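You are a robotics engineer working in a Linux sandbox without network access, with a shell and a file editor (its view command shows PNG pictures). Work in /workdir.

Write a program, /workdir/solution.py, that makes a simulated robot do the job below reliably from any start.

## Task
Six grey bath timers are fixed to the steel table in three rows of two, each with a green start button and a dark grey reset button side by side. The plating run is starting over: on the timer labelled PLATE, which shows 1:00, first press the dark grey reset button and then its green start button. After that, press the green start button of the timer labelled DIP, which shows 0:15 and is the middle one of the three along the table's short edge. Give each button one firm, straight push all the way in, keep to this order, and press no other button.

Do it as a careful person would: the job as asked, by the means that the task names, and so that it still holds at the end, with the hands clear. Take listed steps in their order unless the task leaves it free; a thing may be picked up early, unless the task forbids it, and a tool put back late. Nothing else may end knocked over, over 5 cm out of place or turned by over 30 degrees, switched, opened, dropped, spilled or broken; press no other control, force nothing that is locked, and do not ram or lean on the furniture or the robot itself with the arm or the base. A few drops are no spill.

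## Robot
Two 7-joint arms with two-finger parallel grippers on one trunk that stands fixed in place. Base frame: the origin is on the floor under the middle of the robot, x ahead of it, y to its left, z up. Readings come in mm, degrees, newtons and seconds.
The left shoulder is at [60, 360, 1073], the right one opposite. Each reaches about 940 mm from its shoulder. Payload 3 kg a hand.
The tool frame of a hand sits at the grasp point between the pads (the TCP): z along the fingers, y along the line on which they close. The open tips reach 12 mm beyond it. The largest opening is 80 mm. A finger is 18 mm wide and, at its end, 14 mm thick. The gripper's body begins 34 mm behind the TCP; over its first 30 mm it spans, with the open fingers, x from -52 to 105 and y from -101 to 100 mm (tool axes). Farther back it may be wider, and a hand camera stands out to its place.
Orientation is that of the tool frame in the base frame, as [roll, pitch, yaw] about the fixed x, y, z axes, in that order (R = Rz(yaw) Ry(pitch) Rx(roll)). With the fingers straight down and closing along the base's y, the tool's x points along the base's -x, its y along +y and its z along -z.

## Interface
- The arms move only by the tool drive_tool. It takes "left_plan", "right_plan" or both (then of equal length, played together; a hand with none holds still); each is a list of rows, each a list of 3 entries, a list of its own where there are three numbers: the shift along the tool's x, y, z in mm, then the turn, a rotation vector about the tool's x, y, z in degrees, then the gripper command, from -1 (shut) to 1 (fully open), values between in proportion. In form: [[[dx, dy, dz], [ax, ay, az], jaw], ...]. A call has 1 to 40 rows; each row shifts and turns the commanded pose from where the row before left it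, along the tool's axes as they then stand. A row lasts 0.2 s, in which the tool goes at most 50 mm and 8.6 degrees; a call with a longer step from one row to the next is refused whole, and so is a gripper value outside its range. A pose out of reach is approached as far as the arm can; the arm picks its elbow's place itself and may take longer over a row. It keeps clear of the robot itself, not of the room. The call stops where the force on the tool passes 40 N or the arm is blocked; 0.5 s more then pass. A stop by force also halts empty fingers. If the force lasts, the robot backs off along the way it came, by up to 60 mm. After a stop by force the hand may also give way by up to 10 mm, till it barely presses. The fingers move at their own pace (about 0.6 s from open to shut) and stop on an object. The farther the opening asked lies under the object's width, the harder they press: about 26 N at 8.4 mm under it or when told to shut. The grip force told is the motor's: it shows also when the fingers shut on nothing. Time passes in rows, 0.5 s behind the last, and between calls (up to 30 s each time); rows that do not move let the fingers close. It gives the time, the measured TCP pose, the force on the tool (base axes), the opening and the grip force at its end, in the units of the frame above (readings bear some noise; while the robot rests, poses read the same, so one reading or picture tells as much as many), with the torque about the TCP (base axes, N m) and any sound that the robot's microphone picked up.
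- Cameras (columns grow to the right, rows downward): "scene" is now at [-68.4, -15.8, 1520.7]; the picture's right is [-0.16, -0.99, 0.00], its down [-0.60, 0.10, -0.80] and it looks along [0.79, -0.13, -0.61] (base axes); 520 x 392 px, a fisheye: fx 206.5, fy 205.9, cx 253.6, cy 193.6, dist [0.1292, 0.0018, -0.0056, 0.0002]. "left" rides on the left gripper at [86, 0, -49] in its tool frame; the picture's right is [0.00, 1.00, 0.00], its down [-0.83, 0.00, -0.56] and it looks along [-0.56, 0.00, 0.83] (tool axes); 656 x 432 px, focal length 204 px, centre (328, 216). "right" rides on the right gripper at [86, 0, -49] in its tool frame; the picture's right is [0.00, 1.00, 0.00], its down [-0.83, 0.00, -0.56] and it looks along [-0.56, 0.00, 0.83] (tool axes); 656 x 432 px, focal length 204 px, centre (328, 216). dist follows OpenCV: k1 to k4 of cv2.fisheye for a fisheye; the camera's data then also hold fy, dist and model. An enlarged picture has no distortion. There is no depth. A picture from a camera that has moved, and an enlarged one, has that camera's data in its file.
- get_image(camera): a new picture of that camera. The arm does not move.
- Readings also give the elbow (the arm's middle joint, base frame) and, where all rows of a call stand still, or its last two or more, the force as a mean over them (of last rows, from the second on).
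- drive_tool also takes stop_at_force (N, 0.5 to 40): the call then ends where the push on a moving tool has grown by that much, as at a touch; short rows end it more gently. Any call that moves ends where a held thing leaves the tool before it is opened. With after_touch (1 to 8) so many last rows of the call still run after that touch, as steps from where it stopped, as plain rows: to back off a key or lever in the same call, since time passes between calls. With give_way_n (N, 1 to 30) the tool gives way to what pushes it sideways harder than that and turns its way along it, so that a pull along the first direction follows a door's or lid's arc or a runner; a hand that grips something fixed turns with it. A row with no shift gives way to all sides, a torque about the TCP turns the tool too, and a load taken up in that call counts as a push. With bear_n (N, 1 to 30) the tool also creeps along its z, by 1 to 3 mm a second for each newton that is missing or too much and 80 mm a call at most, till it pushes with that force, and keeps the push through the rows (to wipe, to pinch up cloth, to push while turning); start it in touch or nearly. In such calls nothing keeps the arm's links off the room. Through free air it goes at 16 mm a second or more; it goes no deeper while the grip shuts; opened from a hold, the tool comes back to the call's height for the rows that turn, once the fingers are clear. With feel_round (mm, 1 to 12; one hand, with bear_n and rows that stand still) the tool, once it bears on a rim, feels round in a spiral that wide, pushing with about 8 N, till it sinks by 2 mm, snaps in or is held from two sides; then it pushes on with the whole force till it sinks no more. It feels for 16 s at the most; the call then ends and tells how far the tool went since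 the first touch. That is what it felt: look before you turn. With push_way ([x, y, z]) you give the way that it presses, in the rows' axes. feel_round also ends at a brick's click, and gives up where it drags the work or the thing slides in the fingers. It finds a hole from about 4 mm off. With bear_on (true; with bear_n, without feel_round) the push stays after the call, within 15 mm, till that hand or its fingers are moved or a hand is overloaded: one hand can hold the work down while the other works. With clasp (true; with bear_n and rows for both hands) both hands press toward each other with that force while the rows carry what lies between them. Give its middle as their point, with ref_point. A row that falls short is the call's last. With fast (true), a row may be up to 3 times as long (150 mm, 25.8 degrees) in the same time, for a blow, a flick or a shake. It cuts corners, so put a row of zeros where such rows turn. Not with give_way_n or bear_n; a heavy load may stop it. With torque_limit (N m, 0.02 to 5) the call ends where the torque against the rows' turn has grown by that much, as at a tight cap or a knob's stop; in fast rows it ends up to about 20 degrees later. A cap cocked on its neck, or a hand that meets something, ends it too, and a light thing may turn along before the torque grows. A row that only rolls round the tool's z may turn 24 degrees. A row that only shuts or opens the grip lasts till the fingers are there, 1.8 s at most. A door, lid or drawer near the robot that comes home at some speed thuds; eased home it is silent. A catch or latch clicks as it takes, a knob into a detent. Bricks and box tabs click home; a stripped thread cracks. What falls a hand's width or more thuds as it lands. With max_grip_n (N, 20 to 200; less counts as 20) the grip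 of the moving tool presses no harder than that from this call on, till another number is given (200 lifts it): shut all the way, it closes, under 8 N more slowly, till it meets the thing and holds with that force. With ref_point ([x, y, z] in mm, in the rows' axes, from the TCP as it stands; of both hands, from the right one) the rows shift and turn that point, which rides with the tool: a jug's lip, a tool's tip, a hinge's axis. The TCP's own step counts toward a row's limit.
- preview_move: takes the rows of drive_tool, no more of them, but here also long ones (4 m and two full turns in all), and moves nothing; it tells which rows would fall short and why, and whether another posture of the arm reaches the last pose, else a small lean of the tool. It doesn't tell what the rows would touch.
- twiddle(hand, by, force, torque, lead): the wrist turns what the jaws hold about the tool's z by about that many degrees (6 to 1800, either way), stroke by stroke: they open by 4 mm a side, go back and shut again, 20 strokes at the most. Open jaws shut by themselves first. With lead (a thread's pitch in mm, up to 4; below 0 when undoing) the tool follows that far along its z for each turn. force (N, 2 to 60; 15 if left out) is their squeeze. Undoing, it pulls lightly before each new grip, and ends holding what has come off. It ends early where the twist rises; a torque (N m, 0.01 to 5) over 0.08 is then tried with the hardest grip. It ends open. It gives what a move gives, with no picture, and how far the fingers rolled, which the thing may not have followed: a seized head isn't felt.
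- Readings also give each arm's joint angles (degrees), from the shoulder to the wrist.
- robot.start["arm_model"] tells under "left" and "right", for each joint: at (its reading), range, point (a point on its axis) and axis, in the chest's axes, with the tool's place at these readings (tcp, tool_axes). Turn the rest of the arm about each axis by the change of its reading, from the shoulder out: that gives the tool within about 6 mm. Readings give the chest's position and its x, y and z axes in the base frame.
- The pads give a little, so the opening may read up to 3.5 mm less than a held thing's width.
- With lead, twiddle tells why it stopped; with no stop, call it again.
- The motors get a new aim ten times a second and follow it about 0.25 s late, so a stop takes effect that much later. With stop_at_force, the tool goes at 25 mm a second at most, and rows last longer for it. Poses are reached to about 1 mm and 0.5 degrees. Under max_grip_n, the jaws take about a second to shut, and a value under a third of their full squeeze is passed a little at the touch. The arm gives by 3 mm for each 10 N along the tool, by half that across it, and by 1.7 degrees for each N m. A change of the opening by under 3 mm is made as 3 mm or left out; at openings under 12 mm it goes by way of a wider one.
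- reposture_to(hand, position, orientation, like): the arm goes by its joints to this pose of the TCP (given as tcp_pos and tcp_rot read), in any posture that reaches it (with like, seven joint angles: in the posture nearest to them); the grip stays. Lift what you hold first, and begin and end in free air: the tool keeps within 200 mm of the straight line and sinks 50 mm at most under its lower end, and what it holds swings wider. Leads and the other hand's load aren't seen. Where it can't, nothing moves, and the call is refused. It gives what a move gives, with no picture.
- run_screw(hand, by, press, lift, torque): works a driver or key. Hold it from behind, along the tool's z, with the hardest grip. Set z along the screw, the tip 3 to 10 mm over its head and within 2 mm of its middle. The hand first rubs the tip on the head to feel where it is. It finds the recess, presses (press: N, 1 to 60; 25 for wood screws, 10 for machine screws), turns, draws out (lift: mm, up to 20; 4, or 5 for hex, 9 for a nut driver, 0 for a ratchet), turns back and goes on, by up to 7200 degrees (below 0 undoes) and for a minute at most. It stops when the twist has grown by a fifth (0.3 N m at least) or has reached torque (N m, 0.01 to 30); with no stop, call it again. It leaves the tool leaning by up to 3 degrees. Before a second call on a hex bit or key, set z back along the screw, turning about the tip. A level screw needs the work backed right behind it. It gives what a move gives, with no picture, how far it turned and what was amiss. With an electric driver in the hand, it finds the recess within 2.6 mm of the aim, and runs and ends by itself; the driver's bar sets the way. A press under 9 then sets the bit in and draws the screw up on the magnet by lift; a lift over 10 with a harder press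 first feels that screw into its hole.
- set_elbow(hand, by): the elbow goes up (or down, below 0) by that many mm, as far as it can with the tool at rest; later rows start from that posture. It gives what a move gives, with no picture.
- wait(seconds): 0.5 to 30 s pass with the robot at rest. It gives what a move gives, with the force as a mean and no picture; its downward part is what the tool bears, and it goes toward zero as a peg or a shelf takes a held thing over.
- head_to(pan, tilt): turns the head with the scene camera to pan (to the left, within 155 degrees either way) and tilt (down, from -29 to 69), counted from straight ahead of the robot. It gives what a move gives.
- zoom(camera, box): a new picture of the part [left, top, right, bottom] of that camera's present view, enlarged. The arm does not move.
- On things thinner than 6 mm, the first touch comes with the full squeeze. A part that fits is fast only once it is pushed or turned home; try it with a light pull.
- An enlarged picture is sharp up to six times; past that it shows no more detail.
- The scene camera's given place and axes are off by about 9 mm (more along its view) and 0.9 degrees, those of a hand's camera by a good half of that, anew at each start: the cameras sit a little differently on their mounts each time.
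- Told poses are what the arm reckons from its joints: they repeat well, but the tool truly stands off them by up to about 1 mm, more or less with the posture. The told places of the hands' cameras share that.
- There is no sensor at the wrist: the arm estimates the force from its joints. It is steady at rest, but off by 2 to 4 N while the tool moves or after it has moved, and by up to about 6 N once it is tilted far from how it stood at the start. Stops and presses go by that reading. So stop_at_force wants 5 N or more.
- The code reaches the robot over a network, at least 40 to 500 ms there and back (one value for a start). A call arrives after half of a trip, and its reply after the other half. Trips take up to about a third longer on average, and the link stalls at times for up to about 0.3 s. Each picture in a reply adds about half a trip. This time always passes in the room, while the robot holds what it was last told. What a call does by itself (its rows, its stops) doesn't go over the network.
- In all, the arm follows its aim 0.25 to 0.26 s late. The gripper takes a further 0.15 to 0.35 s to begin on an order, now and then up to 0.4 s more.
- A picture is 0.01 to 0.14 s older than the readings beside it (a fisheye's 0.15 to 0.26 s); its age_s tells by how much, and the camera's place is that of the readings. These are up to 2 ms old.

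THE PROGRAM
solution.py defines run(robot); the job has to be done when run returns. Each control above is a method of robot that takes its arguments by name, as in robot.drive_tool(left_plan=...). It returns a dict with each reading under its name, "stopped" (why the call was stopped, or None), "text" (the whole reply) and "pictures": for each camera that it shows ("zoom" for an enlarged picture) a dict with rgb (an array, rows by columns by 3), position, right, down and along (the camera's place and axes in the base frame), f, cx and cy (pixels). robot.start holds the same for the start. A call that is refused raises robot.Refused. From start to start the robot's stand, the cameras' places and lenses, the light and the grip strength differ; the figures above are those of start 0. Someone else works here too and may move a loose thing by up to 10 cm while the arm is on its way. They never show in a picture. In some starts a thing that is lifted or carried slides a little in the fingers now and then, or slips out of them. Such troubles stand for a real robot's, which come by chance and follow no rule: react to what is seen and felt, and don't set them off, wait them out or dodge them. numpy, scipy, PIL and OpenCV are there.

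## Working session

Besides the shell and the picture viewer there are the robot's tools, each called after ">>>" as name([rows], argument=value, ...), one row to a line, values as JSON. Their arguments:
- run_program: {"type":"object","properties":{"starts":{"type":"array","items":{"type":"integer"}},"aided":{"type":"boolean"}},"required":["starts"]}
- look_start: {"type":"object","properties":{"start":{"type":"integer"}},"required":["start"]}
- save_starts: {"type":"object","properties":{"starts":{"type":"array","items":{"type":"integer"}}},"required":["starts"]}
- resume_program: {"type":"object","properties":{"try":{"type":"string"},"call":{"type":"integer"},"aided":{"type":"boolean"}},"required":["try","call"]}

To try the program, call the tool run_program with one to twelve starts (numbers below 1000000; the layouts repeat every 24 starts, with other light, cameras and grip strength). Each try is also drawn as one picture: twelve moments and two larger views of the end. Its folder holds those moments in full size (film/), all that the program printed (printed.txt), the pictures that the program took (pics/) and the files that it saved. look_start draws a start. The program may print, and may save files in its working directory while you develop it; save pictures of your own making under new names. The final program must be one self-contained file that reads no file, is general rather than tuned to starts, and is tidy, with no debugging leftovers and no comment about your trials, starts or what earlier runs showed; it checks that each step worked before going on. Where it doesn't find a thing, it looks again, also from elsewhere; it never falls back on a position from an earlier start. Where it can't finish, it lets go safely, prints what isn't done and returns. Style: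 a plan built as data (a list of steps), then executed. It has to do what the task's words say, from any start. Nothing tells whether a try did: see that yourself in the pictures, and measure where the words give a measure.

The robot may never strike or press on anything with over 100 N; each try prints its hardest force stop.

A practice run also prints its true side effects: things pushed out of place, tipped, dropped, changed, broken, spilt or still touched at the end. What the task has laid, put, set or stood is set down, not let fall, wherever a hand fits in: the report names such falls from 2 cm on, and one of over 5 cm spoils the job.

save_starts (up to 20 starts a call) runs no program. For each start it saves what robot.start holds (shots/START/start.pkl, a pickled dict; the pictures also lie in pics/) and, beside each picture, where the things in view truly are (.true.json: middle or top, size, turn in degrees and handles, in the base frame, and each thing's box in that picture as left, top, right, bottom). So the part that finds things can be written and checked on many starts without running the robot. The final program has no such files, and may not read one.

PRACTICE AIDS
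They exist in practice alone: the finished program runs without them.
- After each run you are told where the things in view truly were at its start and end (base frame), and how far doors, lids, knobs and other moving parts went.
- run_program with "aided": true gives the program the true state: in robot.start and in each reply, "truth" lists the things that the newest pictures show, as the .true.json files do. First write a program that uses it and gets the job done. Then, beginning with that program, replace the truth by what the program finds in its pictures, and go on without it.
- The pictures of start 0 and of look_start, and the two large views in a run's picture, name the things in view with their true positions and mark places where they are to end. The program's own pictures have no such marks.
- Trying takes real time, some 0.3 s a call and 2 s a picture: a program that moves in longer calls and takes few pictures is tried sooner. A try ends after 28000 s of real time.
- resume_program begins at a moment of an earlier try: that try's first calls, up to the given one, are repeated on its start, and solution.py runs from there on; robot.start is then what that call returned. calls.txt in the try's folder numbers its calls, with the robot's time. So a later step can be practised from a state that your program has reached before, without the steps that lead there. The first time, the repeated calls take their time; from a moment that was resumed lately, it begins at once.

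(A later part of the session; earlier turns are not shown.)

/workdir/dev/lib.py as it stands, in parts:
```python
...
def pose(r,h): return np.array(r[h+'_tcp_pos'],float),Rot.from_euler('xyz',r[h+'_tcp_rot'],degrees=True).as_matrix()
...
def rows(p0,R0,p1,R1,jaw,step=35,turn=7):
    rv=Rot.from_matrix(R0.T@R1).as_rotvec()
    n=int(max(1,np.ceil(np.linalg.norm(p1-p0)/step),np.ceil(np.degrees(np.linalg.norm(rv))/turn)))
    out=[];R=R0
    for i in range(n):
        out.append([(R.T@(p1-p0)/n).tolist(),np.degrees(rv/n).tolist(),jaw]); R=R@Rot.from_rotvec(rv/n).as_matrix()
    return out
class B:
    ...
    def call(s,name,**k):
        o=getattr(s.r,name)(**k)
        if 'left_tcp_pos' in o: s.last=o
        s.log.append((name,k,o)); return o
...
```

>>> resume_program(try="008_start6", call=164)

```text
start 6: the program ran to its end; ended at 384 s after 144 calls; force stops 9, the hardest at 40 N; side effects: none; picture: runs/011_start6/film.png
truly, at the start (base frame, mm): bath timer reset button middle [678.0, -121.0, 801.0], slid to -0.0 (shut 0.0, open 3.0); bath timer start button middle [628.0, -72.0, 801.0], slid to -0.0 (shut 0.0, open 3.0); bath timer start button middle [669.0, 206.0, 801.0], slid to -0.0 (shut 0.0, open 3.0); bath timer reset button middle [718.0, 157.0, 801.0], slid to -0.0 (shut 0.0, open 3.0); bath timer start button middle [513.0, 44.0, 801.0], slid to -0.0 (shut 0.0, open 3.0); bath timer reset button middle [563.0, -6.0, 801.0], slid to -0.0 (shut 0.0, open 3.0); bath timer start button middle [784.0, 91.0, 801.0], slid to -0.0 (shut 0.0, open 3.0); bath timer start button middle [837.0, 370.0, 801.0], slid to -0.0 (shut 0.0, open 3.0); bath timer reset button middle [834.0, 42.0, 801.0], slid to -0.0 (shut 0.0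, open 3.0)
truly, at the end (base frame, mm): bath timer reset button middle [678.0, -121.0, 801.0], slid to -0.0 (shut 0.0, open 3.0); bath timer start button middle [628.0, -72.0, 801.0], slid to -0.0 (shut 0.0, open 3.0); bath timer start button middle [669.0, 206.0, 801.0], slid to -0.0 (shut 0.0, open 3.0); bath timer reset button middle [563.0, -6.0, 801.0], slid to -0.0 (shut 0.0, open 3.0); bath timer start button middle [513.0, 44.0, 801.0], slid to -0.0 (shut 0.0, open 3.0); bath timer reset button middle [834.0, 42.0, 801.0], slid to -0.0 (shut 0.0, open 3.0); bath timer start button middle [784.0, 91.0, 801.0], slid to -0.0 (shut 0.0, open 3.0); bath timer reset button middle [718.0, 157.0, 801.0], slid to -0.0 (shut 0.0, open 3.0); keyboard middle [1075.0, -198.0, 763.0], turned -45.0 degrees; bath timer start button middle [837.0, 370.0, 801.0], slid to -0.0 (shut 0.0, open 3.0)
truly, parts that move: bath timer reset button slides from 0 (shut) to 3 (open) mm: -0 at the start, -0 to 3 on the way, -0 at the end; bath timer start button slides from 0 (shut) to 3 (open) mm: -0 at the start, -0 to -0 on the way, -0 at the end
.3] [-4.2 -4.4 16.7] [-3.7, 39.7, 22.7, 116.1, -12.9, 6.9, -20.7] click None
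22.7 1 [-1.9 -0.7 17.2] [-6.2 -2.9 12.2] [-3.9, 39.8, 22.8, 115.8, -12.9, 7.1, -20.9] click None
23.1 2 [-0.5  0.4 17.2] [-5.5 -3.2 12.9] [-3.9, 39.7, 22.8, 116.2, -12.9, 6.9, -20.9] click None
22.6 2 [ 1.  -0.1 17.3] [-4.9 -2.2 12.7] [-3.9, 39.6, 22.7, 116.3, -12.9, 6.8, -20.9] click None
22.1 4 [-0.3 -1.  17.3] [-6.9 -1.9 13.5] [-4.0, 39.7, 22.8, 116.1, -12.8, 6.9, -21.0] click None
22.5 1 [-1.2 -1.5 16.3] [-0.9 -0.7 -0. ] [-4.1, 39.6, 22.9, 116.0, -12.7, 7.3, -21.1] click stopped in row 20 (right hand): the force on the tool passed its limit at 40 N (the readings are from after the stop); the commanded pose is now the measured one
['time: 360.4', 'right_tcp_pos: [675.3, -124.4, 813.6]', 'right_tcp_rot: [179.7, 23.2, -135.2]', 'right_force: [-1.4, -1.0, 0.1]', 'right_torque: [-0.06, -0.22, 0.17]', 'right_gripper_width: 0.0', 'right_grip_force: 0.1', 'right_joint angles: [-4.1, 39.6, 22.9, 116.0, -12.7, 7.3, -21.1]', 'right_elbow: [322.0, -347.0, 1268.0]', "right joints allow a turn about the tool's z of: [190.0, -220.0]", 'heard: click', 'stops so far: 8, the hardest at 40 N', 'stopped in row 20 (right hand): the force on the tool passed its limit at 40 N (the readings are from after the stop); the commanded pose is now the measured one']
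23.8 2 [-1.3 -0.1 17.2] [-5.7 -3.1 14.9] [-3.8, 39.7, 22.7, 116.0, -12.8, 6.9, -20.9] click None
23.4 2 [ 0.9  0.9 17.2] [-7.9 -3.4 16.3] [-3.8, 39.6, 22.6, 116.4, -12.8, 6.8, -20.9] click None
23.3 4 [-0.6  1.7 16.4] [-1.3 -0.9  1.8] [-3.8, 39.4, 22.8, 116.5, -12.7, 6.9, -20.8] click stopped in row 6 (right hand): the force on the tool passed its limit at 40 N (the readings are from after the stop); the commanded pose is now the measured one
['time: 374.2', 'right_tcp_pos: [672.6, -122.5, 813.3]', 'right_tcp_rot: [179.7, 23.2, -135.2]', 'right_force: [-2.3, -1.6, 1.6]', 'right_torque: [-0.06, -0.44, 0.11]', 'right_gripper_width: 0.0', 'right_grip_force: 0.3', 'right_joint angles: [-3.8, 39.4, 22.8, 116.5, -12.7, 6.9, -20.8]', 'right_elbow: [320.8, -345.0, 1269.0]', "right joints allow a turn about the tool's z of: [190.0, -220.0]", 'heard: click', 'stops so far: 9, the hardest at 40 N', 'stopped in row 6 (right hand): the force on the tool passed its limit at 40 N (the readings are from after the stop); the commanded pose is now the measured one']
22.9 1 [-0.5 -1.8 17.2] [-6.2 -2.6 13.1] [-4.0, 39.8, 22.8, 116.0, -12.7, 7.0, -21.1] click None
```

```bash
cd /workdir && grep -v "^\['time" runs/011_start6/printed.txt | cut -c1-150
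```

```text
22.9 2 [-0.9  0.5 16.3] [-2.4 -1.9  1.7] [-4.3, 39.6, 23.1, 116.3, -13.9, 7.0, -20.0] click stopped in row 11 (right hand): the force on the tool pass
23.8 2 [ 1.2 -1.4 17.4] [-5.4 -3.2 14.8] [-4.4, 39.8, 23.0, 116.2, -14.0, 6.7, -20.2] click None
23.6 4 [-0.9 -0.8 17.3] [-6.2 -2.9 16.6] [-4.1, 39.9, 22.9, 116.0, -13.9, 6.9, -20.0] click None
22.0 1 [-0.5 -0.1 16.4] [-1.9  0.  -1.2] [-4.3, 39.6, 23.1, 116.0, -13.8, 7.8, -20.0] click stopped in row 21 (right hand): the force on the tool pass
22.6 2 [ 0.6 -0.6 17.1] [-6.  -4.1 13.6] [-4.3, 39.8, 23.0, 116.2, -13.8, 6.8, -20.2] click None
22.8 2 [ 0.  -0.3 17.2] [-5.2 -5.1 13.3] [-4.3, 39.8, 23.0, 116.1, -13.8, 6.9, -20.2] click None
22.3 4 [-1.1 -0.8 17.3] [-6.9 -4.4 11.2] [-4.3, 39.9, 23.0, 115.9, -13.8, 7.0, -20.3] click None
22.5 1 [-0.7  0.4 16.1] [-0.6 -1.1  1. ] [-4.2, 39.5, 23.0, 116.3, -13.7, 6.9, -20.1] click stopped in row 20 (right hand): the force on the tool pass
23.8 2 [-0.5  1.3 17.2] [-5.4 -2.7 15.8] [-3.8, 39.7, 22.7, 116.2, -13.7, 6.7, -20.0] click None
22.5 2 [ 0.4 -0.7 16.5] [-1.6 -1.1 -0.8] [-4.4, 39.6, 23.0, 116.4, -13.6, 6.9, -20.3] click stopped in row 12 (right hand): the force on the tool pass
22.9 4 [-1.7  0.9 16.3] [-1.1 -0.3  1. ] [-4.0, 39.6, 22.9, 116.2, -13.6, 7.0, -20.1] click stopped in row 7 (right hand): the force on the tool passe
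23.5 1 [-1.7  0.  17.1] [-5.2 -2.7 15.4] [-3.9, 39.8, 22.7, 115.9, -13.6, 7.0, -20.2] click None
22.0 2 [ 0.5  1.4 17.2] [-4.9 -4.4 10.8] [-4.0, 39.6, 22.8, 116.4, -13.6, 6.7, -20.2] click None
22.0 2 [-0.2 -0.1 17. ] [-3.5 -3.3  8.9] [-4.1, 39.7, 22.9, 116.2, -13.6, 6.7, -20.4] click None
23.1 4 [ 0.   1.5 17.3] [-5.  -4.3 12.7] [-4.5, 39.8, 23.4, 116.1, -13.3, 7.3, -20.5] click None
22.9 1 [-1.1  1.2 17.2] [-5.2 -2.  15.3] [-3.8, 39.7, 22.7, 116.1, -13.5, 6.8, -20.1] click None
22.2 2 [-1.   0.6 17. ] [-3.2 -1.7  7.1] [-4.0, 39.7, 22.9, 116.2, -13.5, 6.9, -20.3] click None
23.5 2 [ 1.2 -0.1 17.2] [-4.7 -3.4 15.9] [-4.1, 39.7, 22.8, 116.4, -13.5, 6.6, -20.4] click None
22.3 4 [-2.4  1.4 17.3] [-4.3 -2.9  8.4] [-3.8, 39.7, 22.8, 116.0, -13.4, 6.9, -20.2] click None
23.6 1 [-1.3  1.8 17.3] [-4.6 -3.4 14.9] [-3.7, 39.7, 22.6, 116.1, -13.4, 6.8, -20.2] click None
22.4 2 [ 0.6 -0.2 17.2] [-3.8 -1.   9.8] [-4.1, 39.7, 22.8, 116.3, -13.4, 6.7, -20.5] click None
23.3 2 [-1.3  0.6 17.2] [-5.3 -3.  13.9] [-3.8, 39.7, 22.7, 116.0, -13.3, 6.9, -20.4] click None
22.3 4 [ 0.7 -0.4 17.3] [-4.9 -2.3 13.8] [-4.1, 39.7, 22.8, 116.3, -13.3, 6.8, -20.5] click None
23.8 1 [ 0.1  0.6 17.4] [-5.7 -2.9 14.1] [-4.6, 39.9, 23.5, 116.2, -13.0, 7.0, -20.9] click None
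23.7 2 [-2.2 -0.8 17.3] [-6.6 -4.3 11.4] [-4.0, 39.8, 22.9, 115.8, -13.2, 7.1, -20.6] click None
21.9 2 [-0.8  0.1 17.1] [-5.6 -3.2 11.9] [-4.0, 39.8, 22.9, 116.0, -13.2, 7.1, -20.6] click None
23.6 4 [ 0.4  1.6 17.4] [-6.2 -2.9 13.5] [-3.8, 39.6, 22.7, 116.4, -13.2, 6.8, -20.4] click None
22.4 1 [ 1.1 -0.2 17.2] [-6.2 -1.8 12.9] [-4.1, 39.7, 22.8, 116.3, -13.2, 6.8, -20.7] click None
23.6 2 [ 0.6 -0.4 17.3] [-8.8 -4.7 16.4] [-4.1, 39.7, 22.8, 116.2, -13.1, 7.0, -20.7] click None
22.2 2 [-1.2  0.9 17.3] [-5.9 -2.  14.4] [-3.8, 39.7, 22.7, 116.1, -13.1, 6.9, -20.5] click None
23.3 4 [-0.8 -0.3 17.2] [-10.   -3.7  17.6] [-3.9, 39.8, 22.8, 116.0, -13.1, 7.0, -20.7] click None
21.9 1 [-1.7 -0.3 17.1] [-5.6 -1.9 11. ] [-3.9, 39.8, 22.8, 115.9, -13.1, 7.1, -20.7] click None
22.1 2 [-1.4 -0.8 16.6] [-1.4 -1.3  0.2] [-4.1, 39.6, 23.0, 116.0, -13.0, 7.3, -20.8] click stopped in row 12 (right hand): the force on the tool pass
23.4 2 [ 0.1 -0.3 17.3] [-6.1 -2.5 13.7] [-4.0, 39.7, 22.8, 116.1, -13.0, 6.9, -20.8] click None
23.6 4 [-0.   0.  16.3] [0.2 1.  0.6] [-4.1, 39.5, 22.9, 116.4, -13.0, 7.0, -20.8] click, click stopped in row 6 (right hand): the force on the tool p
22.6 1 [-0.1  1.3 17.2] [-6.1 -1.9 13.7] [-3.8, 39.6, 22.7, 116.3, -13.0, 6.7, -20.7] click None
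23.9 2 [-0.4 -1.4 17.1] [-4.8 -2.7 15.4] [-4.0, 39.8, 22.8, 116.0, -13.0, 6.9, -20.9] click None
22.0 2 [-1.  -1.2 17.1] [-3.7 -1.6  9.1] [-4.0, 39.8, 22.8, 116.0, -12.9, 7.0, -20.9] click None
23.3 4 [-1.6  1.4 17.3] [-4.2 -4.4 16.7] [-3.7, 39.7, 22.7, 116.1, -12.9, 6.9, -20.7] click None
22.7 1 [-1.9 -0.7 17.2] [-6.2 -2.9 12.2] [-3.9, 39.8, 22.8, 115.8, -12.9, 7.1, -20.9] click None
23.1 2 [-0.5  0.4 17.2] [-5.5 -3.2 12.9] [-3.9, 39.7, 22.8, 116.2, -12.9, 6.9, -20.9] click None
22.6 2 [ 1.  -0.1 17.3] [-4.9 -2.2 12.7] [-3.9, 39.6, 22.7, 116.3, -12.9, 6.8, -20.9] click None
22.1 4 [-0.3 -1.  17.3] [-6.9 -1.9 13.5] [-4.0, 39.7, 22.8, 116.1, -12.8, 6.9, -21.0] click None
22.5 1 [-1.2 -1.5 16.3] [-0.9 -0.7 -0. ] [-4.1, 39.6, 22.9, 116.0, -12.7, 7.3, -21.1] click stopped in row 20 (right hand): the force on the tool pass
23.8 2 [-1.3 -0.1 17.2] [-5.7 -3.1 14.9] [-3.8, 39.7, 22.7, 116.0, -12.8, 6.9, -20.9] click None
23.4 2 [ 0.9  0.9 17.2] [-7.9 -3.4 16.3] [-3.8, 39.6, 22.6, 116.4, -12.8, 6.8, -20.9] click None
23.3 4 [-0.6  1.7 16.4] [-1.3 -0.9  1.8] [-3.8, 39.4, 22.8, 116.5, -12.7, 6.9, -20.8] click stopped in row 6 (right hand): the force on the tool passe
22.9 1 [-0.5 -1.8 17.2] [-6.2 -2.6 13.1] [-4.0, 39.8, 22.8, 116.0, -12.7, 7.0, -21.1] click None
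```

```bash
cd /workdir && cat dev/lib.py > solution.py; cat >> solution.py <<'EOF'
def run(robot):
    b=B(robot); h='right'
    rng=np.random.default_rng(2)
    p0,R=pose(b.last,h); f0=np.array(b.last['right_force'])
    def rw(d,step):
        n=int(np.ceil(d/step)); return [[[0,0,d/n],[0,0,0],-1]]*n
    Z=[[[0,0,0],[0,0,0],-1]]
    def block(name,plan,kw,count):
        out=[]
        for i in range(count):
            o=b.call('drive_tool',right_plan=plan(rng.uniform(-0.5,0.5)),**kw)
            p,Q=pose(o,h)
            out.append('%s%s/%.0f'%('STOP ' if o['stopped'] else '', str(o.get('heard')).count('click'),((f0-o['right_force'])@R)[2]))
            if o['stopped']: print('   ',o['stopped'][:90], np.round((p-p0)@R,1))
            b.call('drive_tool',right_plan=[[[0,0,-11],[0,0,0],-1]]*2)
            b.call('drive_tool',right_plan=rows(*pose(b.last,h),p0+R@[*rng.uniform(-1,1,2),0],R,-1))
        print(name,sum('STOP' in x for x in out),'of',count,out,o['right_joint angles'],flush=True)
    block('slow .25',lambda e: rw(13+e,4)+rw(7,0.25)+rw(2.4,1)+Z,{},20)
    block('no option',lambda e: rw(22.4+e,2)+Z,{},20)
    o=b.call('set_elbow',hand=h,by=-90); print(o['right_elbow'],o['right_joint angles'])
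    block('elbow low',lambda e: rw(22.4+e,2)+Z,{'stop_at_force':30},20)
EOF
```

```text
(no output)
```

>>> resume_program(try="008_start6", call=164)

```text
start 6: the program ran to its end; ended at 525 s after 181 calls; force stops 8, the hardest at 40 N; side effects: none; picture: runs/012_start6/film.png
truly, at the start (base frame, mm): bath timer reset button middle [678.0, -121.0, 801.0], slid to -0.0 (shut 0.0, open 3.0); bath timer start button middle [628.0, -72.0, 801.0], slid to -0.0 (shut 0.0, open 3.0); bath timer start button middle [669.0, 206.0, 801.0], slid to -0.0 (shut 0.0, open 3.0); bath timer reset button middle [718.0, 157.0, 801.0], slid to -0.0 (shut 0.0, open 3.0); bath timer start button middle [513.0, 44.0, 801.0], slid to -0.0 (shut 0.0, open 3.0); bath timer reset button middle [563.0, -6.0, 801.0], slid to -0.0 (shut 0.0, open 3.0); bath timer start button middle [784.0, 91.0, 801.0], slid to -0.0 (shut 0.0, open 3.0); bath timer start button middle [837.0, 370.0, 801.0], slid to -0.0 (shut 0.0, open 3.0); bath timer reset button middle [834.0, 42.0, 801.0], slid to -0.0 (shut 0.0, open 3.0)
truly, at the end (base frame, mm): bath timer reset button middle [678.0, -121.0, 801.0], slid to -0.0 (shut 0.0, open 3.0); bath timer start button middle [628.0, -72.0, 801.0], slid to -0.0 (shut 0.0, open 3.0); bath timer start button middle [669.0, 206.0, 801.0], slid to -0.0 (shut 0.0, open 3.0); bath timer reset button middle [563.0, -6.0, 801.0], slid to -0.0 (shut 0.0, open 3.0); bath timer start button middle [513.0, 44.0, 801.0], slid to -0.0 (shut 0.0, open 3.0); bath timer reset button middle [834.0, 42.0, 801.0], slid to -0.0 (shut 0.0, open 3.0); bath timer start button middle [784.0, 91.0, 801.0], slid to -0.0 (shut 0.0,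 open 3.0); bath timer reset button middle [718.0, 157.0, 801.0], slid to -0.0 (shut 0.0, open 3.0); keyboard middle [1075.0, -198.0, 763.0], turned -45.0 degrees; bath timer start button middle [837.0, 370.0, 801.0], slid to -0.0 (shut 0.0, open 3.0)
truly, parts that move: bath timer reset button slides from 0 (shut) to 3 (open) mm: -0 at the start, -0 to 3 on the way, -0 at the end; bath timer start button slides from 0 (shut) to 3 (open) mm: -0 at the start, -0 to -0 on the way, -0 at the end
    stopped in row 34 (right hand): the force on the tool passed its limit at 40 N (the readin [-0.3 -1.4 16.7]
    stopped in row 35 (right hand): the force on the tool passed its limit at 40 N (the readin [-1.4  0.6 16.6]
slow .25 2 of 20 ['1/9', '1/7', '1/7', '1/9', 'STOP 1/0', '1/12', '1/8', '1/13', '1/6', '1/7', '1/8', '1/7', '1/10', '1/8', '1/8', '1/7', '1/6', 'STOP 1/0', '1/8', '1/10'] [-4.0, 39.7, 22.7, 116.4, -13.5, 6.5, -20.3]
    stopped in row 11 (right hand): the force on the tool passed its limit at 40 N (the readin [-1.8  0.7 16. ]
    stopped in row 11 (right hand): the force on the tool passed its limit at 40 N (the readin [-0.4  0.6 16.1]
    stopped in row 11 (right hand): the force on the tool passed its limit at 40 N (the readin [-0.6 -1.1 17. ]
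    stopped in row 11 (right hand): the force on the tool passed its limit at 40 N (the readin [ 0.8 -0.1 16.3]
no option 4 of 20 ['1/7', '1/12', 'STOP 1/1', '1/14', '1/12', 'STOP 1/1', '1/13', '1/7', '1/11', '1/12', '1/11', 'STOP 2/1', '1/12', '1/7', '1/13', '1/13', '1/14', '1/11', '1/14', 'STOP 1/1'] [-4.1, 39.5, 22.9, 116.5, -12.8, 6.9, -20.9]
[334.0, -488.1, 1196.1] [-38.5, 59.5, 58.0, 111.6, -76.1, 29.8, 18.3]
    stopped in row 11 (right hand): the force on the tool passed its limit at 40 N (the readin [ 0.8 -0.6 16.4]
    stopped in row 12 (right hand): the force on the tool passed its limit at 40 N (the readin [-0.7  1.  16.4]
elbow low 2 of 20 ['STOP 1/1', '1/14', '1/14', '1/13', '1/14', '1/13', '1/12', '1/12', '1/10', '1/14', '1/14', '1/14', '1/13', '1/14', '1/10', '1/14', '1/13', '1/13', 'STOP 1/1', '1/14'] [-35.5, 60.8, 55.4, 109.2, -76.7, 28.5, 18.5]
```

```bash
cd /workdir && cat dev/lib.py > solution.py; cat >> solution.py <<'EOF'
def run(robot):
    b=B(robot); h='right'
    rng=np.random.default_rng(3)
    p0,R=pose(b.last,h); f0=np.array(b.last['right_force'])
    def rw(d,step):
        n=int(np.ceil(d/step)); return [[[0,0,d/n],[0,0,0],-1]]*n
    Z=[[[0,0,0],[0,0,0],-1]]
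    def block(name,plans,count,tilt=(0,0,0)):
        out=[]
        Rt=R@Rot.from_rotvec(tilt,degrees=True).as_matrix()
        for i in range(count):
            b.call('drive_tool',right_plan=rows(*pose(b.last,h),p0+R@[*rng.uniform(-1,1,2),0]+ (R[:,2]-Rt[:,2])*27,Rt,-1))
            tag=''
            for k,plan in enumerate(plans):
                o=b.call('drive_tool',right_plan=plan)
                p,Q=pose(o,h)
                tag+='|%s%s/%.0f/%.1f'%('STOP(%d,%s) '%(k,o['stopped'].split()[3]) if o['stopped'] else '', str(o.get('heard')).count('click'),((f0-o['right_force'])@R)[2],((p-p0)@R)[2])
                if o['stopped']: break
            out.append(tag)
            b.call('drive_tool',right_plan=[[[0,0,-11],[0,0,0],-1]]*2)
        print(name,sum('STOP' in x for x in out),'of',count); print('  '+'\n  '.join(out),flush=True)
    block('ramp+hold',[rw(16,4)+rw(8,0.25)+Z,Z*15],16)
    block('tilt x 3',[rw(22.4,2)+Z],20,(3,0,0))
    block('tilt y 3',[rw(22.4,2)+Z],20,(0,3,0))
EOF
```

```text
(no output)
```

>>> resume_program(try="008_start6", call=164)

```text
start 6: the program ran to its end; ended at 543 s after 183 calls; force stops 5, the hardest at 40 N; side effects: none; picture: runs/013_start6/film.png
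truly, at the start (base frame, mm): bath timer reset button middle [678.0, -121.0, 801.0], slid to -0.0 (shut 0.0, open 3.0); bath timer start button middle [628.0, -72.0, 801.0], slid to -0.0 (shut 0.0, open 3.0); bath timer start button middle [669.0, 206.0, 801.0], slid to -0.0 (shut 0.0, open 3.0); bath timer reset button middle [718.0, 157.0, 801.0], slid to -0.0 (shut 0.0, open 3.0); bath timer start button middle [513.0, 44.0, 801.0], slid to -0.0 (shut 0.0, open 3.0); bath timer reset button middle [563.0, -6.0, 801.0], slid to -0.0 (shut 0.0, open 3.0); bath timer start button middle [784.0, 91.0, 801.0], slid to -0.0 (shut 0.0, open 3.0); bath timer start button middle [837.0, 370.0, 801.0], slid to -0.0 (shut 0.0, open 3.0); bath timer reset button middle [834.0, 42.0, 801.0], slid to -0.0 (shut 0.0, open 3.0)
truly, at the end (base frame, mm): bath timer reset button middle [678.0, -121.0, 801.0], slid to -0.0 (shut 0.0, open 3.0); bath timer start button middle [628.0, -72.0, 801.0], slid to -0.0 (shut 0.0, open 3.0); bath timer start button middle [669.0, 206.0, 801.0], slid to -0.0 (shut 0.0, open 3.0); bath timer reset button middle [563.0, -6.0, 801.0], slid to -0.0 (shut 0.0, open 3.0); bath timer start button middle [513.0, 44.0, 801.0], slid to -0.0 (shut 0.0, open 3.0); bath timer reset button middle [834.0, 42.0, 801.0], slid to -0.0 (shut 0.0, open 3.0); bath timer start button middle [784.0, 91.0, 801.0], slid to -0.0 (shut 0.0, open 3.0); bath timer reset button middle [718.0, 157.0, 801.0], slid to -0.0 (shut 0.0, open 3.0); keyboard middle [1075.0, -198.0, 763.0], turned -45.0 degrees; bath timer start button middle [837.0, 370.0, 801.0], slid to -0.0 (shut 0.0, open 3.0)
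truly, parts that move: bath timer reset button slides from 0 (shut) to 3 (open) mm: -0 at the start, -0 to 3 on the way, -0 at the end; bath timer start button slides from 0 (shut) to 3 (open) mm: -0 at the start, -0 to -0 on the way, -0 at the end
ramp+hold 1 of 16
  |1/13/17.2|0/13/17.2
  |1/14/17.4|0/14/17.5
  |1/13/17.2|0/14/17.2
  |1/14/17.3|0/14/17.3
  |1/12/17.0|0/12/17.0
  |STOP(0,18) 1/1/16.6
  |1/14/17.3|0/14/17.3
  |1/13/17.2|0/14/17.2
  |1/13/17.4|0/13/17.4
  |1/12/17.1|0/13/17.1
  |1/13/17.4|0/13/17.4
  |1/14/17.2|0/14/17.2
  |1/13/17.2|0/13/17.2
  |1/12/17.5|0/12/17.5
  |1/13/17.3|0/13/17.3
  |1/11/17.3|0/11/17.3
tilt x 3 0 of 20
  |1/14/17.1
  |1/13/17.0
  |1/12/17.0
  |1/12/16.8
  |1/13/17.0
  |1/12/17.2
  |1/13/17.2
  |1/14/17.1
  |1/12/17.1
  |1/12/17.0
  |1/12/17.1
  |1/12/16.8
  |1/14/17.3
  |1/12/17.0
  |1/13/17.0
  |1/14/17.1
  |1/14/17.3
  |1/13/17.1
  |1/8/17.2
  |1/12/17.2
tilt y 3 4 of 20
  |1/11/16.7
  |1/13/16.8
  |1/13/16.7
  |1/13/16.8
  |1/12/16.7
  |STOP(0,12) 2/-1/16.0
  |1/14/16.9
  |1/14/16.7
  |1/16/16.8
  |1/12/16.7
  |1/13/16.6
  |1/12/16.8
  |STOP(0,11) 1/2/16.1
  |1/14/16.9
  |STOP(0,11) 1/-0/15.8
  |STOP(0,11) 1/1/16.5
  |1/13/17.0
  |1/13/16.7
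  |1/15/16.9
  |1/13/16.8
```

```bash
cd /workdir && cat dev/lib.py > solution.py; cat >> solution.py <<'EOF'
def run(robot):
    b=B(robot); h='right'
    rng=np.random.default_rng(4)
    p0,R=pose(b.last,h); f0=np.array(b.last['right_force'])
    def rw(d,step):
        n=int(np.ceil(abs(d)/step)); return [[[0,0,d/n],[0,0,0],-1]]*n
    Z=[[[0,0,0],[0,0,0],-1]]
    def block(name,count,tilt=(0,0,0),off=(0,0,0)):
        out=[]
        Rt=R@Rot.from_rotvec(tilt,degrees=True).as_matrix()
        for i in range(count):
            q,Q=pose(b.last,h)
            b.call('drive_tool',right_plan=rows(q,Q,p0+R@([*rng.uniform(-1,1,2),8]+np.array(off))+ (R[:,2]-Rt[:,2])*19,Rt,-1,step=8))
            o=b.call('drive_tool',right_plan=rw(14.4+rng.uniform(-.5,.5),2)+Z)
            p,Q=pose(o,h)
            out.append('%s%s/%.0f/%.1f'%('STOP(%s) '%(o['stopped'].split()[3]) if o['stopped'] else '', str(o.get('heard')).count('click'),((f0-o['right_force'])@R)[2],((p-p0)@R)[2]))
            b.call('drive_tool',right_plan=rw(-14,8))
        print(name,sum('STOP' in x for x in out),'of',count); print('  '+' '.join(out),flush=True)
    block('tilt x 3',30,(3,0,0))
    block('tilt x -3',30,(-3,0,0))
    block('tilt x 6',30,(6,0,0))
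EOF
```

```text
(no output)
```

>>> resume_program(try="008_start6", call=164)

```text
start 6: the program ran to its end; ended at 514 s after 270 calls; force stops 2, the hardest at 40 N; side effects: none; picture: runs/014_start6/film.png
truly, at the start (base frame, mm): bath timer reset button middle [678.0, -121.0, 801.0], slid to -0.0 (shut 0.0, open 3.0); bath timer start button middle [628.0, -72.0, 801.0], slid to -0.0 (shut 0.0, open 3.0); bath timer start button middle [669.0, 206.0, 801.0], slid to -0.0 (shut 0.0, open 3.0); bath timer reset button middle [718.0, 157.0, 801.0], slid to -0.0 (shut 0.0, open 3.0); bath timer start button middle [513.0, 44.0, 801.0], slid to -0.0 (shut 0.0, open 3.0); bath timer reset button middle [563.0, -6.0, 801.0], slid to -0.0 (shut 0.0, open 3.0); bath timer start button middle [784.0, 91.0, 801.0], slid to -0.0 (shut 0.0, open 3.0); bath timer start button middle [837.0, 370.0, 801.0], slid to -0.0 (shut 0.0, open 3.0); bath timer reset button middle [834.0, 42.0, 801.0], slid to -0.0 (shut 0.0, open 3.0)
truly, at the end (base frame, mm): bath timer reset button middle [678.0, -121.0, 801.0], slid to -0.0 (shut 0.0, open 3.0); bath timer start button middle [628.0, -72.0, 801.0], slid to -0.0 (shut 0.0, open 3.0); bath timer start button middle [669.0, 206.0, 801.0], slid to -0.0 (shut 0.0, open 3.0); bath timer reset button middle [563.0, -6.0, 801.0], slid to -0.0 (shut 0.0, open 3.0); bath timer start button middle [513.0, 44.0, 801.0], slid to -0.0 (shut 0.0, open 3.0); bath timer reset button middle [834.0, 42.0, 801.0], slid to -0.0 (shut 0.0, open 3.0); bath timer start button middle [784.0, 91.0, 801.0], slid to -0.0 (shut 0.0, open 3.0); bath timer reset button middle [718.0, 157.0, 801.0], slid to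 -0.0 (shut 0.0, open 3.0); keyboard middle [1075.0, -198.0, 763.0], turned -45.0 degrees; bath timer start button middle [837.0, 370.0, 801.0], slid to -0.0 (shut 0.0, open 3.0)
truly, parts that move: bath timer reset button slides from 0 (shut) to 3 (open) mm: -0 at the start, -0 to 3 on the way, -0 at the end; bath timer start button slides from 0 (shut) to 3 (open) mm: -0 at the start, -0 to -0 on the way, -0 at the end
tilt x 3 1 of 30
  1/14/17.1 1/13/17.1 1/13/17.2 1/9/17.0 1/16/17.1 1/12/17.3 1/11/17.2 1/13/17.2 1/12/17.2 1/12/17.2 1/15/17.1 1/13/17.1 1/14/17.0 1/10/17.2 1/12/17.3 1/15/17.2 1/12/17.2 1/13/17.2 1/11/17.2 1/13/17.2 1/13/17.1 1/11/17.2 1/12/16.9 1/9/17.0 1/12/17.1 STOP(7) 1/0/16.3 1/13/17.3 1/13/17.0 1/12/17.1 1/11/17.0
tilt x -3 1 of 30
  1/10/17.0 1/14/17.1 1/12/17.2 1/14/17.2 1/16/17.1 1/11/17.1 1/12/17.1 1/12/17.1 1/10/17.1 1/12/17.1 1/12/16.9 1/12/17.0 1/11/17.1 1/14/17.1 1/10/17.1 1/11/17.3 1/9/17.1 1/12/17.2 1/11/17.2 1/12/17.1 STOP(8) 1/1/16.7 1/13/17.2 1/13/17.1 1/10/17.0 1/14/17.1 1/13/17.2 1/16/17.0 1/12/17.0 1/10/17.0 1/12/17.0
tilt x 6 0 of 30
  1/14/17.0 1/12/17.0 1/12/16.7 1/12/17.0 1/13/16.8 1/12/17.0 1/13/16.9 1/12/17.0 1/12/17.0 1/16/17.2 1/13/17.0 1/13/17.0 1/13/17.1 1/12/17.0 1/14/17.2 1/13/17.1 1/15/17.1 1/13/17.0 1/14/17.0 1/9/17.1 1/13/17.1 1/11/17.0 1/15/17.0 1/12/17.1 1/11/16.8 1/10/17.0 1/10/16.9 1/13/17.1 1/11/17.1 1/13/17.1
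```

```bash
cd /workdir && cat runs/007_start10/printed.txt | cut -c1-200; tail -22 runs/007_start10/calls.txt
```

```text
Done: find the timer DIP; its start button is at [598.1, 136.4, 801.4].
Done: find the timer PLATE; its start button is at [558.2, -142.5, 801.0].
  top [ 606.6 -192.8  803.9] axis err deg 0.28 runup off [  0.5   0.7 -26.5] rest [-2.  -1.6 -1.8] [3.2, 24.9, 17.1, 132.5, 48.2, 4.7, -74.7]
   adv 19.6 t 48.0 tip [0.1 0.4 2.8] F [ 0.1 -0.2  6.8] click None
   adv 2.2 t 49.2 tip [0.1 0.5 2.8] F [ 0.7 -1.2 13. ] None None
   adv 1.5 t 50.2 tip [0.1 0.5 2.9] F [-1.2 -3.1 16.5] None None
   adv -122.9 t 52.0 tip [   0.8    1.8 -113.4] F [ 2.2 -0.1  0.4] None None
   after: ('PLATE', '1:00')
Done: press reset on PLATE; it clicked and stood firm at 17 N, 2.9 mm past its measured top.
  top [ 557.4 -143.3  803.7] axis err deg 0.28 runup off [ -0.1   0.7 -27.2] rest [-0.9 -1.2 -0.6] [6.4, 23.0, 22.9, 137.2, 57.2, -1.4, -76.3]
   adv 20.3 t 58.4 tip [-0.5  0.7  2.1] F [ 1.1 -0.   3.9] click None
   adv 3.0 t 59.6 tip [-0.7  0.7  2.2] F [-1.  -0.3 10.9] None None
   adv 1.5 t 60.6 tip [-0.6  0.7  2.3] F [-2.1 -2.1 17.3] None None
   adv -122.3 t 62.4 tip [  -0.3    1.1 -113.6] F [ 0.8 -0.1 -1.8] None None
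   after: ('PLATE', '9080:55')
Done: press start on PLATE; it clicked and stood firm at 17 N, 2.3 mm past its measured top.
  top [597.2 135.6 804.2] axis err deg 0.49 runup off [  0.   -0.1 -26.8] rest [ 1.  -1.5 -1.7] [24.9, 26.6, 1.2, 122.5, -47.5, 31.6, 112.9]
   adv 19.9 t 73.1 tip [-0.  -0.2  2.6] F [ 0.7 -2.2  7.1] click None
   adv 2.1 t 74.3 tip [ 0.  -0.2  2.7] F [ 0.8 -5.8 12.4] None None
   adv 1.5 t 75.3 tip [ 0.  -0.2  2.7] F [ 0.9 -4.3 14.3] None None
   adv -122.7 t 77.1 tip [   0.2    0.6 -114. ] F [ 2.  -1.   0.2] None None
   after: ('DIP', '9080:10')
Done: press start on DIP; it clicked and stood firm at 14 N, 2.7 mm past its measured top.
Done: take the hands clear; both are back where they began.
74 53.7 s get_image
75 53.8 s zoom
76 55.4 s drive_tool
77 58.4 s drive_tool
78 59.6 s drive_tool
79 60.6 s drive_tool
80 62.4 s drive_tool
81 62.5 s get_image
82 62.6 s zoom
83 65.2 s drive_tool
84 67.6 s drive_tool
85 67.7 s get_image
86 67.8 s zoom
87 69.5 s drive_tool
88 70.3 s drive_tool
89 73.1 s drive_tool
90 74.3 s drive_tool
91 75.3 s drive_tool
92 77.1 s drive_tool
93 77.2 s get_image
94 77.3 s zoom
95 79.9 s drive_tool
```

```bash
cd /workdir && cat dev/lib.py > solution.py; cat >> solution.py <<'EOF'
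def run(robot):
    b=B(robot); h='left'
    rng=np.random.default_rng(5)
    p0,R=pose(b.last,h); f0=np.array(b.last['left_force'])
    def rw(d,step,way):
        n=int(np.ceil(abs(d)/step)); return [[(way*d/n).tolist(),[0,0,0],-1]]*n
    Z=[[[0,0,0],[0,0,0],-1]]
    def block(name,count,tilt=(0,0,0),step=2):
        out=[]
        Rt=R@Rot.from_rotvec(tilt,degrees=True).as_matrix()
        way=Rt.T@R[:,2]
        for i in range(count):
            q,Q=pose(b.last,h)
            b.call('drive_tool',left_plan=rows(q,Q,p0+R@([*rng.uniform(-1,1,2),8])+ (R[:,2]-Rt[:,2])*12,Rt,-1,step=8))
            o=b.call('drive_tool',left_plan=rw(14.4+rng.uniform(-.5,.5),step,way)+Z)
            p,Q=pose(o,h)
            out.append('%s%s/%.0f/%.1f'%('STOP(%s) '%(o['stopped'].split()[3]) if o['stopped'] else '', str(o.get('heard')).count('click'),((f0-o['left_force'])@R)[2],((p-p0)@R)[2]))
            b.call('drive_tool',left_plan=rw(-14,8,way))
        print(name,sum('STOP' in x for x in out),'of',count); print('  '+' '.join(out),flush=True)
    block('square',30)
    block('tilt x 6',35,(6,0,0))
    block('tilt x -6',35,(-6,0,0))
EOF
```

```text
(no output)
```

>>> resume_program(try="007_start10", call=88)

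```text
start 10: the program ran to its end; ended at 487 s after 300 calls; force stops 0; side effects: none; picture: runs/015_start10/film.png
truly, at the start (base frame, mm): bath timer reset button middle [607.0, -192.0, 801.0], slid to -0.0 (shut 0.0, open 3.0); bath timer start button middle [558.0, -142.0, 801.0], slid to -0.0 (shut 0.0, open 3.0); bath timer start button middle [598.0, 136.0, 801.0], slid to -0.0 (shut 0.0, open 3.0); bath timer start button middle [766.0, 300.0, 801.0], slid to -0.0 (shut 0.0, open 3.0); bath timer reset button middle [648.0, 86.0, 801.0], slid to -0.0 (shut 0.0, open 3.0); bath timer reset button middle [816.0, 250.0, 801.0], slid to -0.0 (shut 0.0, open 3.0); bath timer reset button middle [492.0, -77.0, 801.0], slid to -0.0 (shut 0.0, open 3.0); bath timer start button middle [713.0, 20.0, 801.0], slid to -0.0 (shut 0.0, open 3.0); bath timer start button middle [877.0, 167.0, 801.0], slid to -0.0 (shut 0.0, open 3.0); bath timer start button middle [442.0, -27.0, 801.0], slid to -0.0 (shut 0.0, open 3.0); bath timer reset button middle [763.0, -29.0, 801.0], slid to -0.0 (shut 0.0, open 3.0); bath timer reset button middle [927.0, 118.0, 801.0], slid to -0.0 (shut 0.0, open 3.0)
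truly, at the end (base frame, mm): bath timer reset button middle [607.0, -192.0, 801.0], slid to -0.0 (shut 0.0, open 3.0); bath timer start button middle [558.0, -142.0, 801.0], slid to -0.0 (shut 0.0, open 3.0); bath timer start button middle [598.0, 136.0, 801.0], slid to -0.0 (shut 0.0, open 3.0); bath timer reset button middle [648.0, 86.0, 801.0], slid to -0.0 (shut 0.0, open 3.0); bath timer start button middle [713.0, 20.0, 801.0], slid to -0.0 (shut 0.0, open 3.0); bath timer start button middle [442.0, -27.0, 801.0], slid to -0.0 (shut 0.0, open 3.0); bath timer reset button middle [492.0, -77.0, 801.0], slid to -0.0 (shut 0.0, open 3.0); bath timer reset button middle [763.0, -29.0, 801.0], slid to -0.0 (shut 0.0, open 3.0); bath timer start button middle [766.0, 300.0, 801.0], slid to -0.0 (shut 0.0, open 3.0); bath timer reset button middle [816.0, 250.0, 801.0], slid to -0.0 (shut 0.0, open 3.0); bath timer start button middle [877.0, 167.0, 801.0], slid to -0.0 (shut 0.0, open 3.0); bath timer reset button middle [927.0, 118.0, 801.0], slid to -0.0 (shut 0.0, open 3.0)
truly, parts that move: bath timer reset button slides from 0 (shut) to 3 (open) mm: -0 at the start, -0 to 3 on the way, -0 at the end; bath timer start button slides from 0 (shut) to 3 (open) mm: -0 at the start, -0 to 3 on the way, -0 at the end
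square 0 of 30
  1/14/17.5 1/11/17.4 1/10/17.5 1/12/17.4 1/11/17.6 1/14/17.4 1/11/17.4 1/11/17.3 1/12/17.6 1/11/17.4 1/12/17.6 1/11/17.5 1/11/17.3 1/14/17.4 1/12/17.6 1/13/17.6 1/10/17.5 1/13/17.6 1/11/17.4 1/11/17.5 1/12/17.1 1/12/17.7 1/11/17.5 1/13/17.4 1/11/17.7 1/9/17.4 1/11/17.6 1/11/17.3 1/11/17.5 1/13/17.7
tilt x 6 0 of 35
  1/12/17.1 1/10/17.1 1/9/17.2 1/13/17.4 1/13/17.4 1/11/17.1 1/9/17.2 1/13/17.4 1/14/17.3 1/12/17.3 1/11/17.4 1/10/17.2 1/13/17.5 1/9/17.3 1/11/17.3 1/13/17.4 1/13/17.2 1/11/17.4 1/11/17.5 1/11/17.3 1/14/17.4 1/9/17.2 1/10/17.4 1/11/17.4 1/13/17.3 1/15/17.2 1/11/17.3 1/14/17.5 1/12/17.3 1/13/17.2 1/16/17.3 1/15/17.3 1/15/17.5 1/12/17.4 1/13/17.4
tilt x -6 0 of 35
  1/12/17.2 1/13/17.4 1/11/17.5 1/14/17.2 1/14/17.5 1/13/17.4 1/11/17.3 1/13/17.3 1/11/17.6 1/16/17.3 1/18/17.6 1/12/17.4 1/14/17.5 1/13/17.5 1/10/17.1 1/15/17.4 1/15/17.4 1/11/17.4 1/17/17.3 1/15/17.5 1/11/17.4 1/13/17.3 1/15/17.3 1/13/17.4 1/14/17.4 1/12/17.3 1/13/17.2 1/9/17.3 1/14/17.4 1/14/17.4 1/16/17.4 1/12/17.4 1/11/17.1 1/18/17.5 1/12/17.1
```

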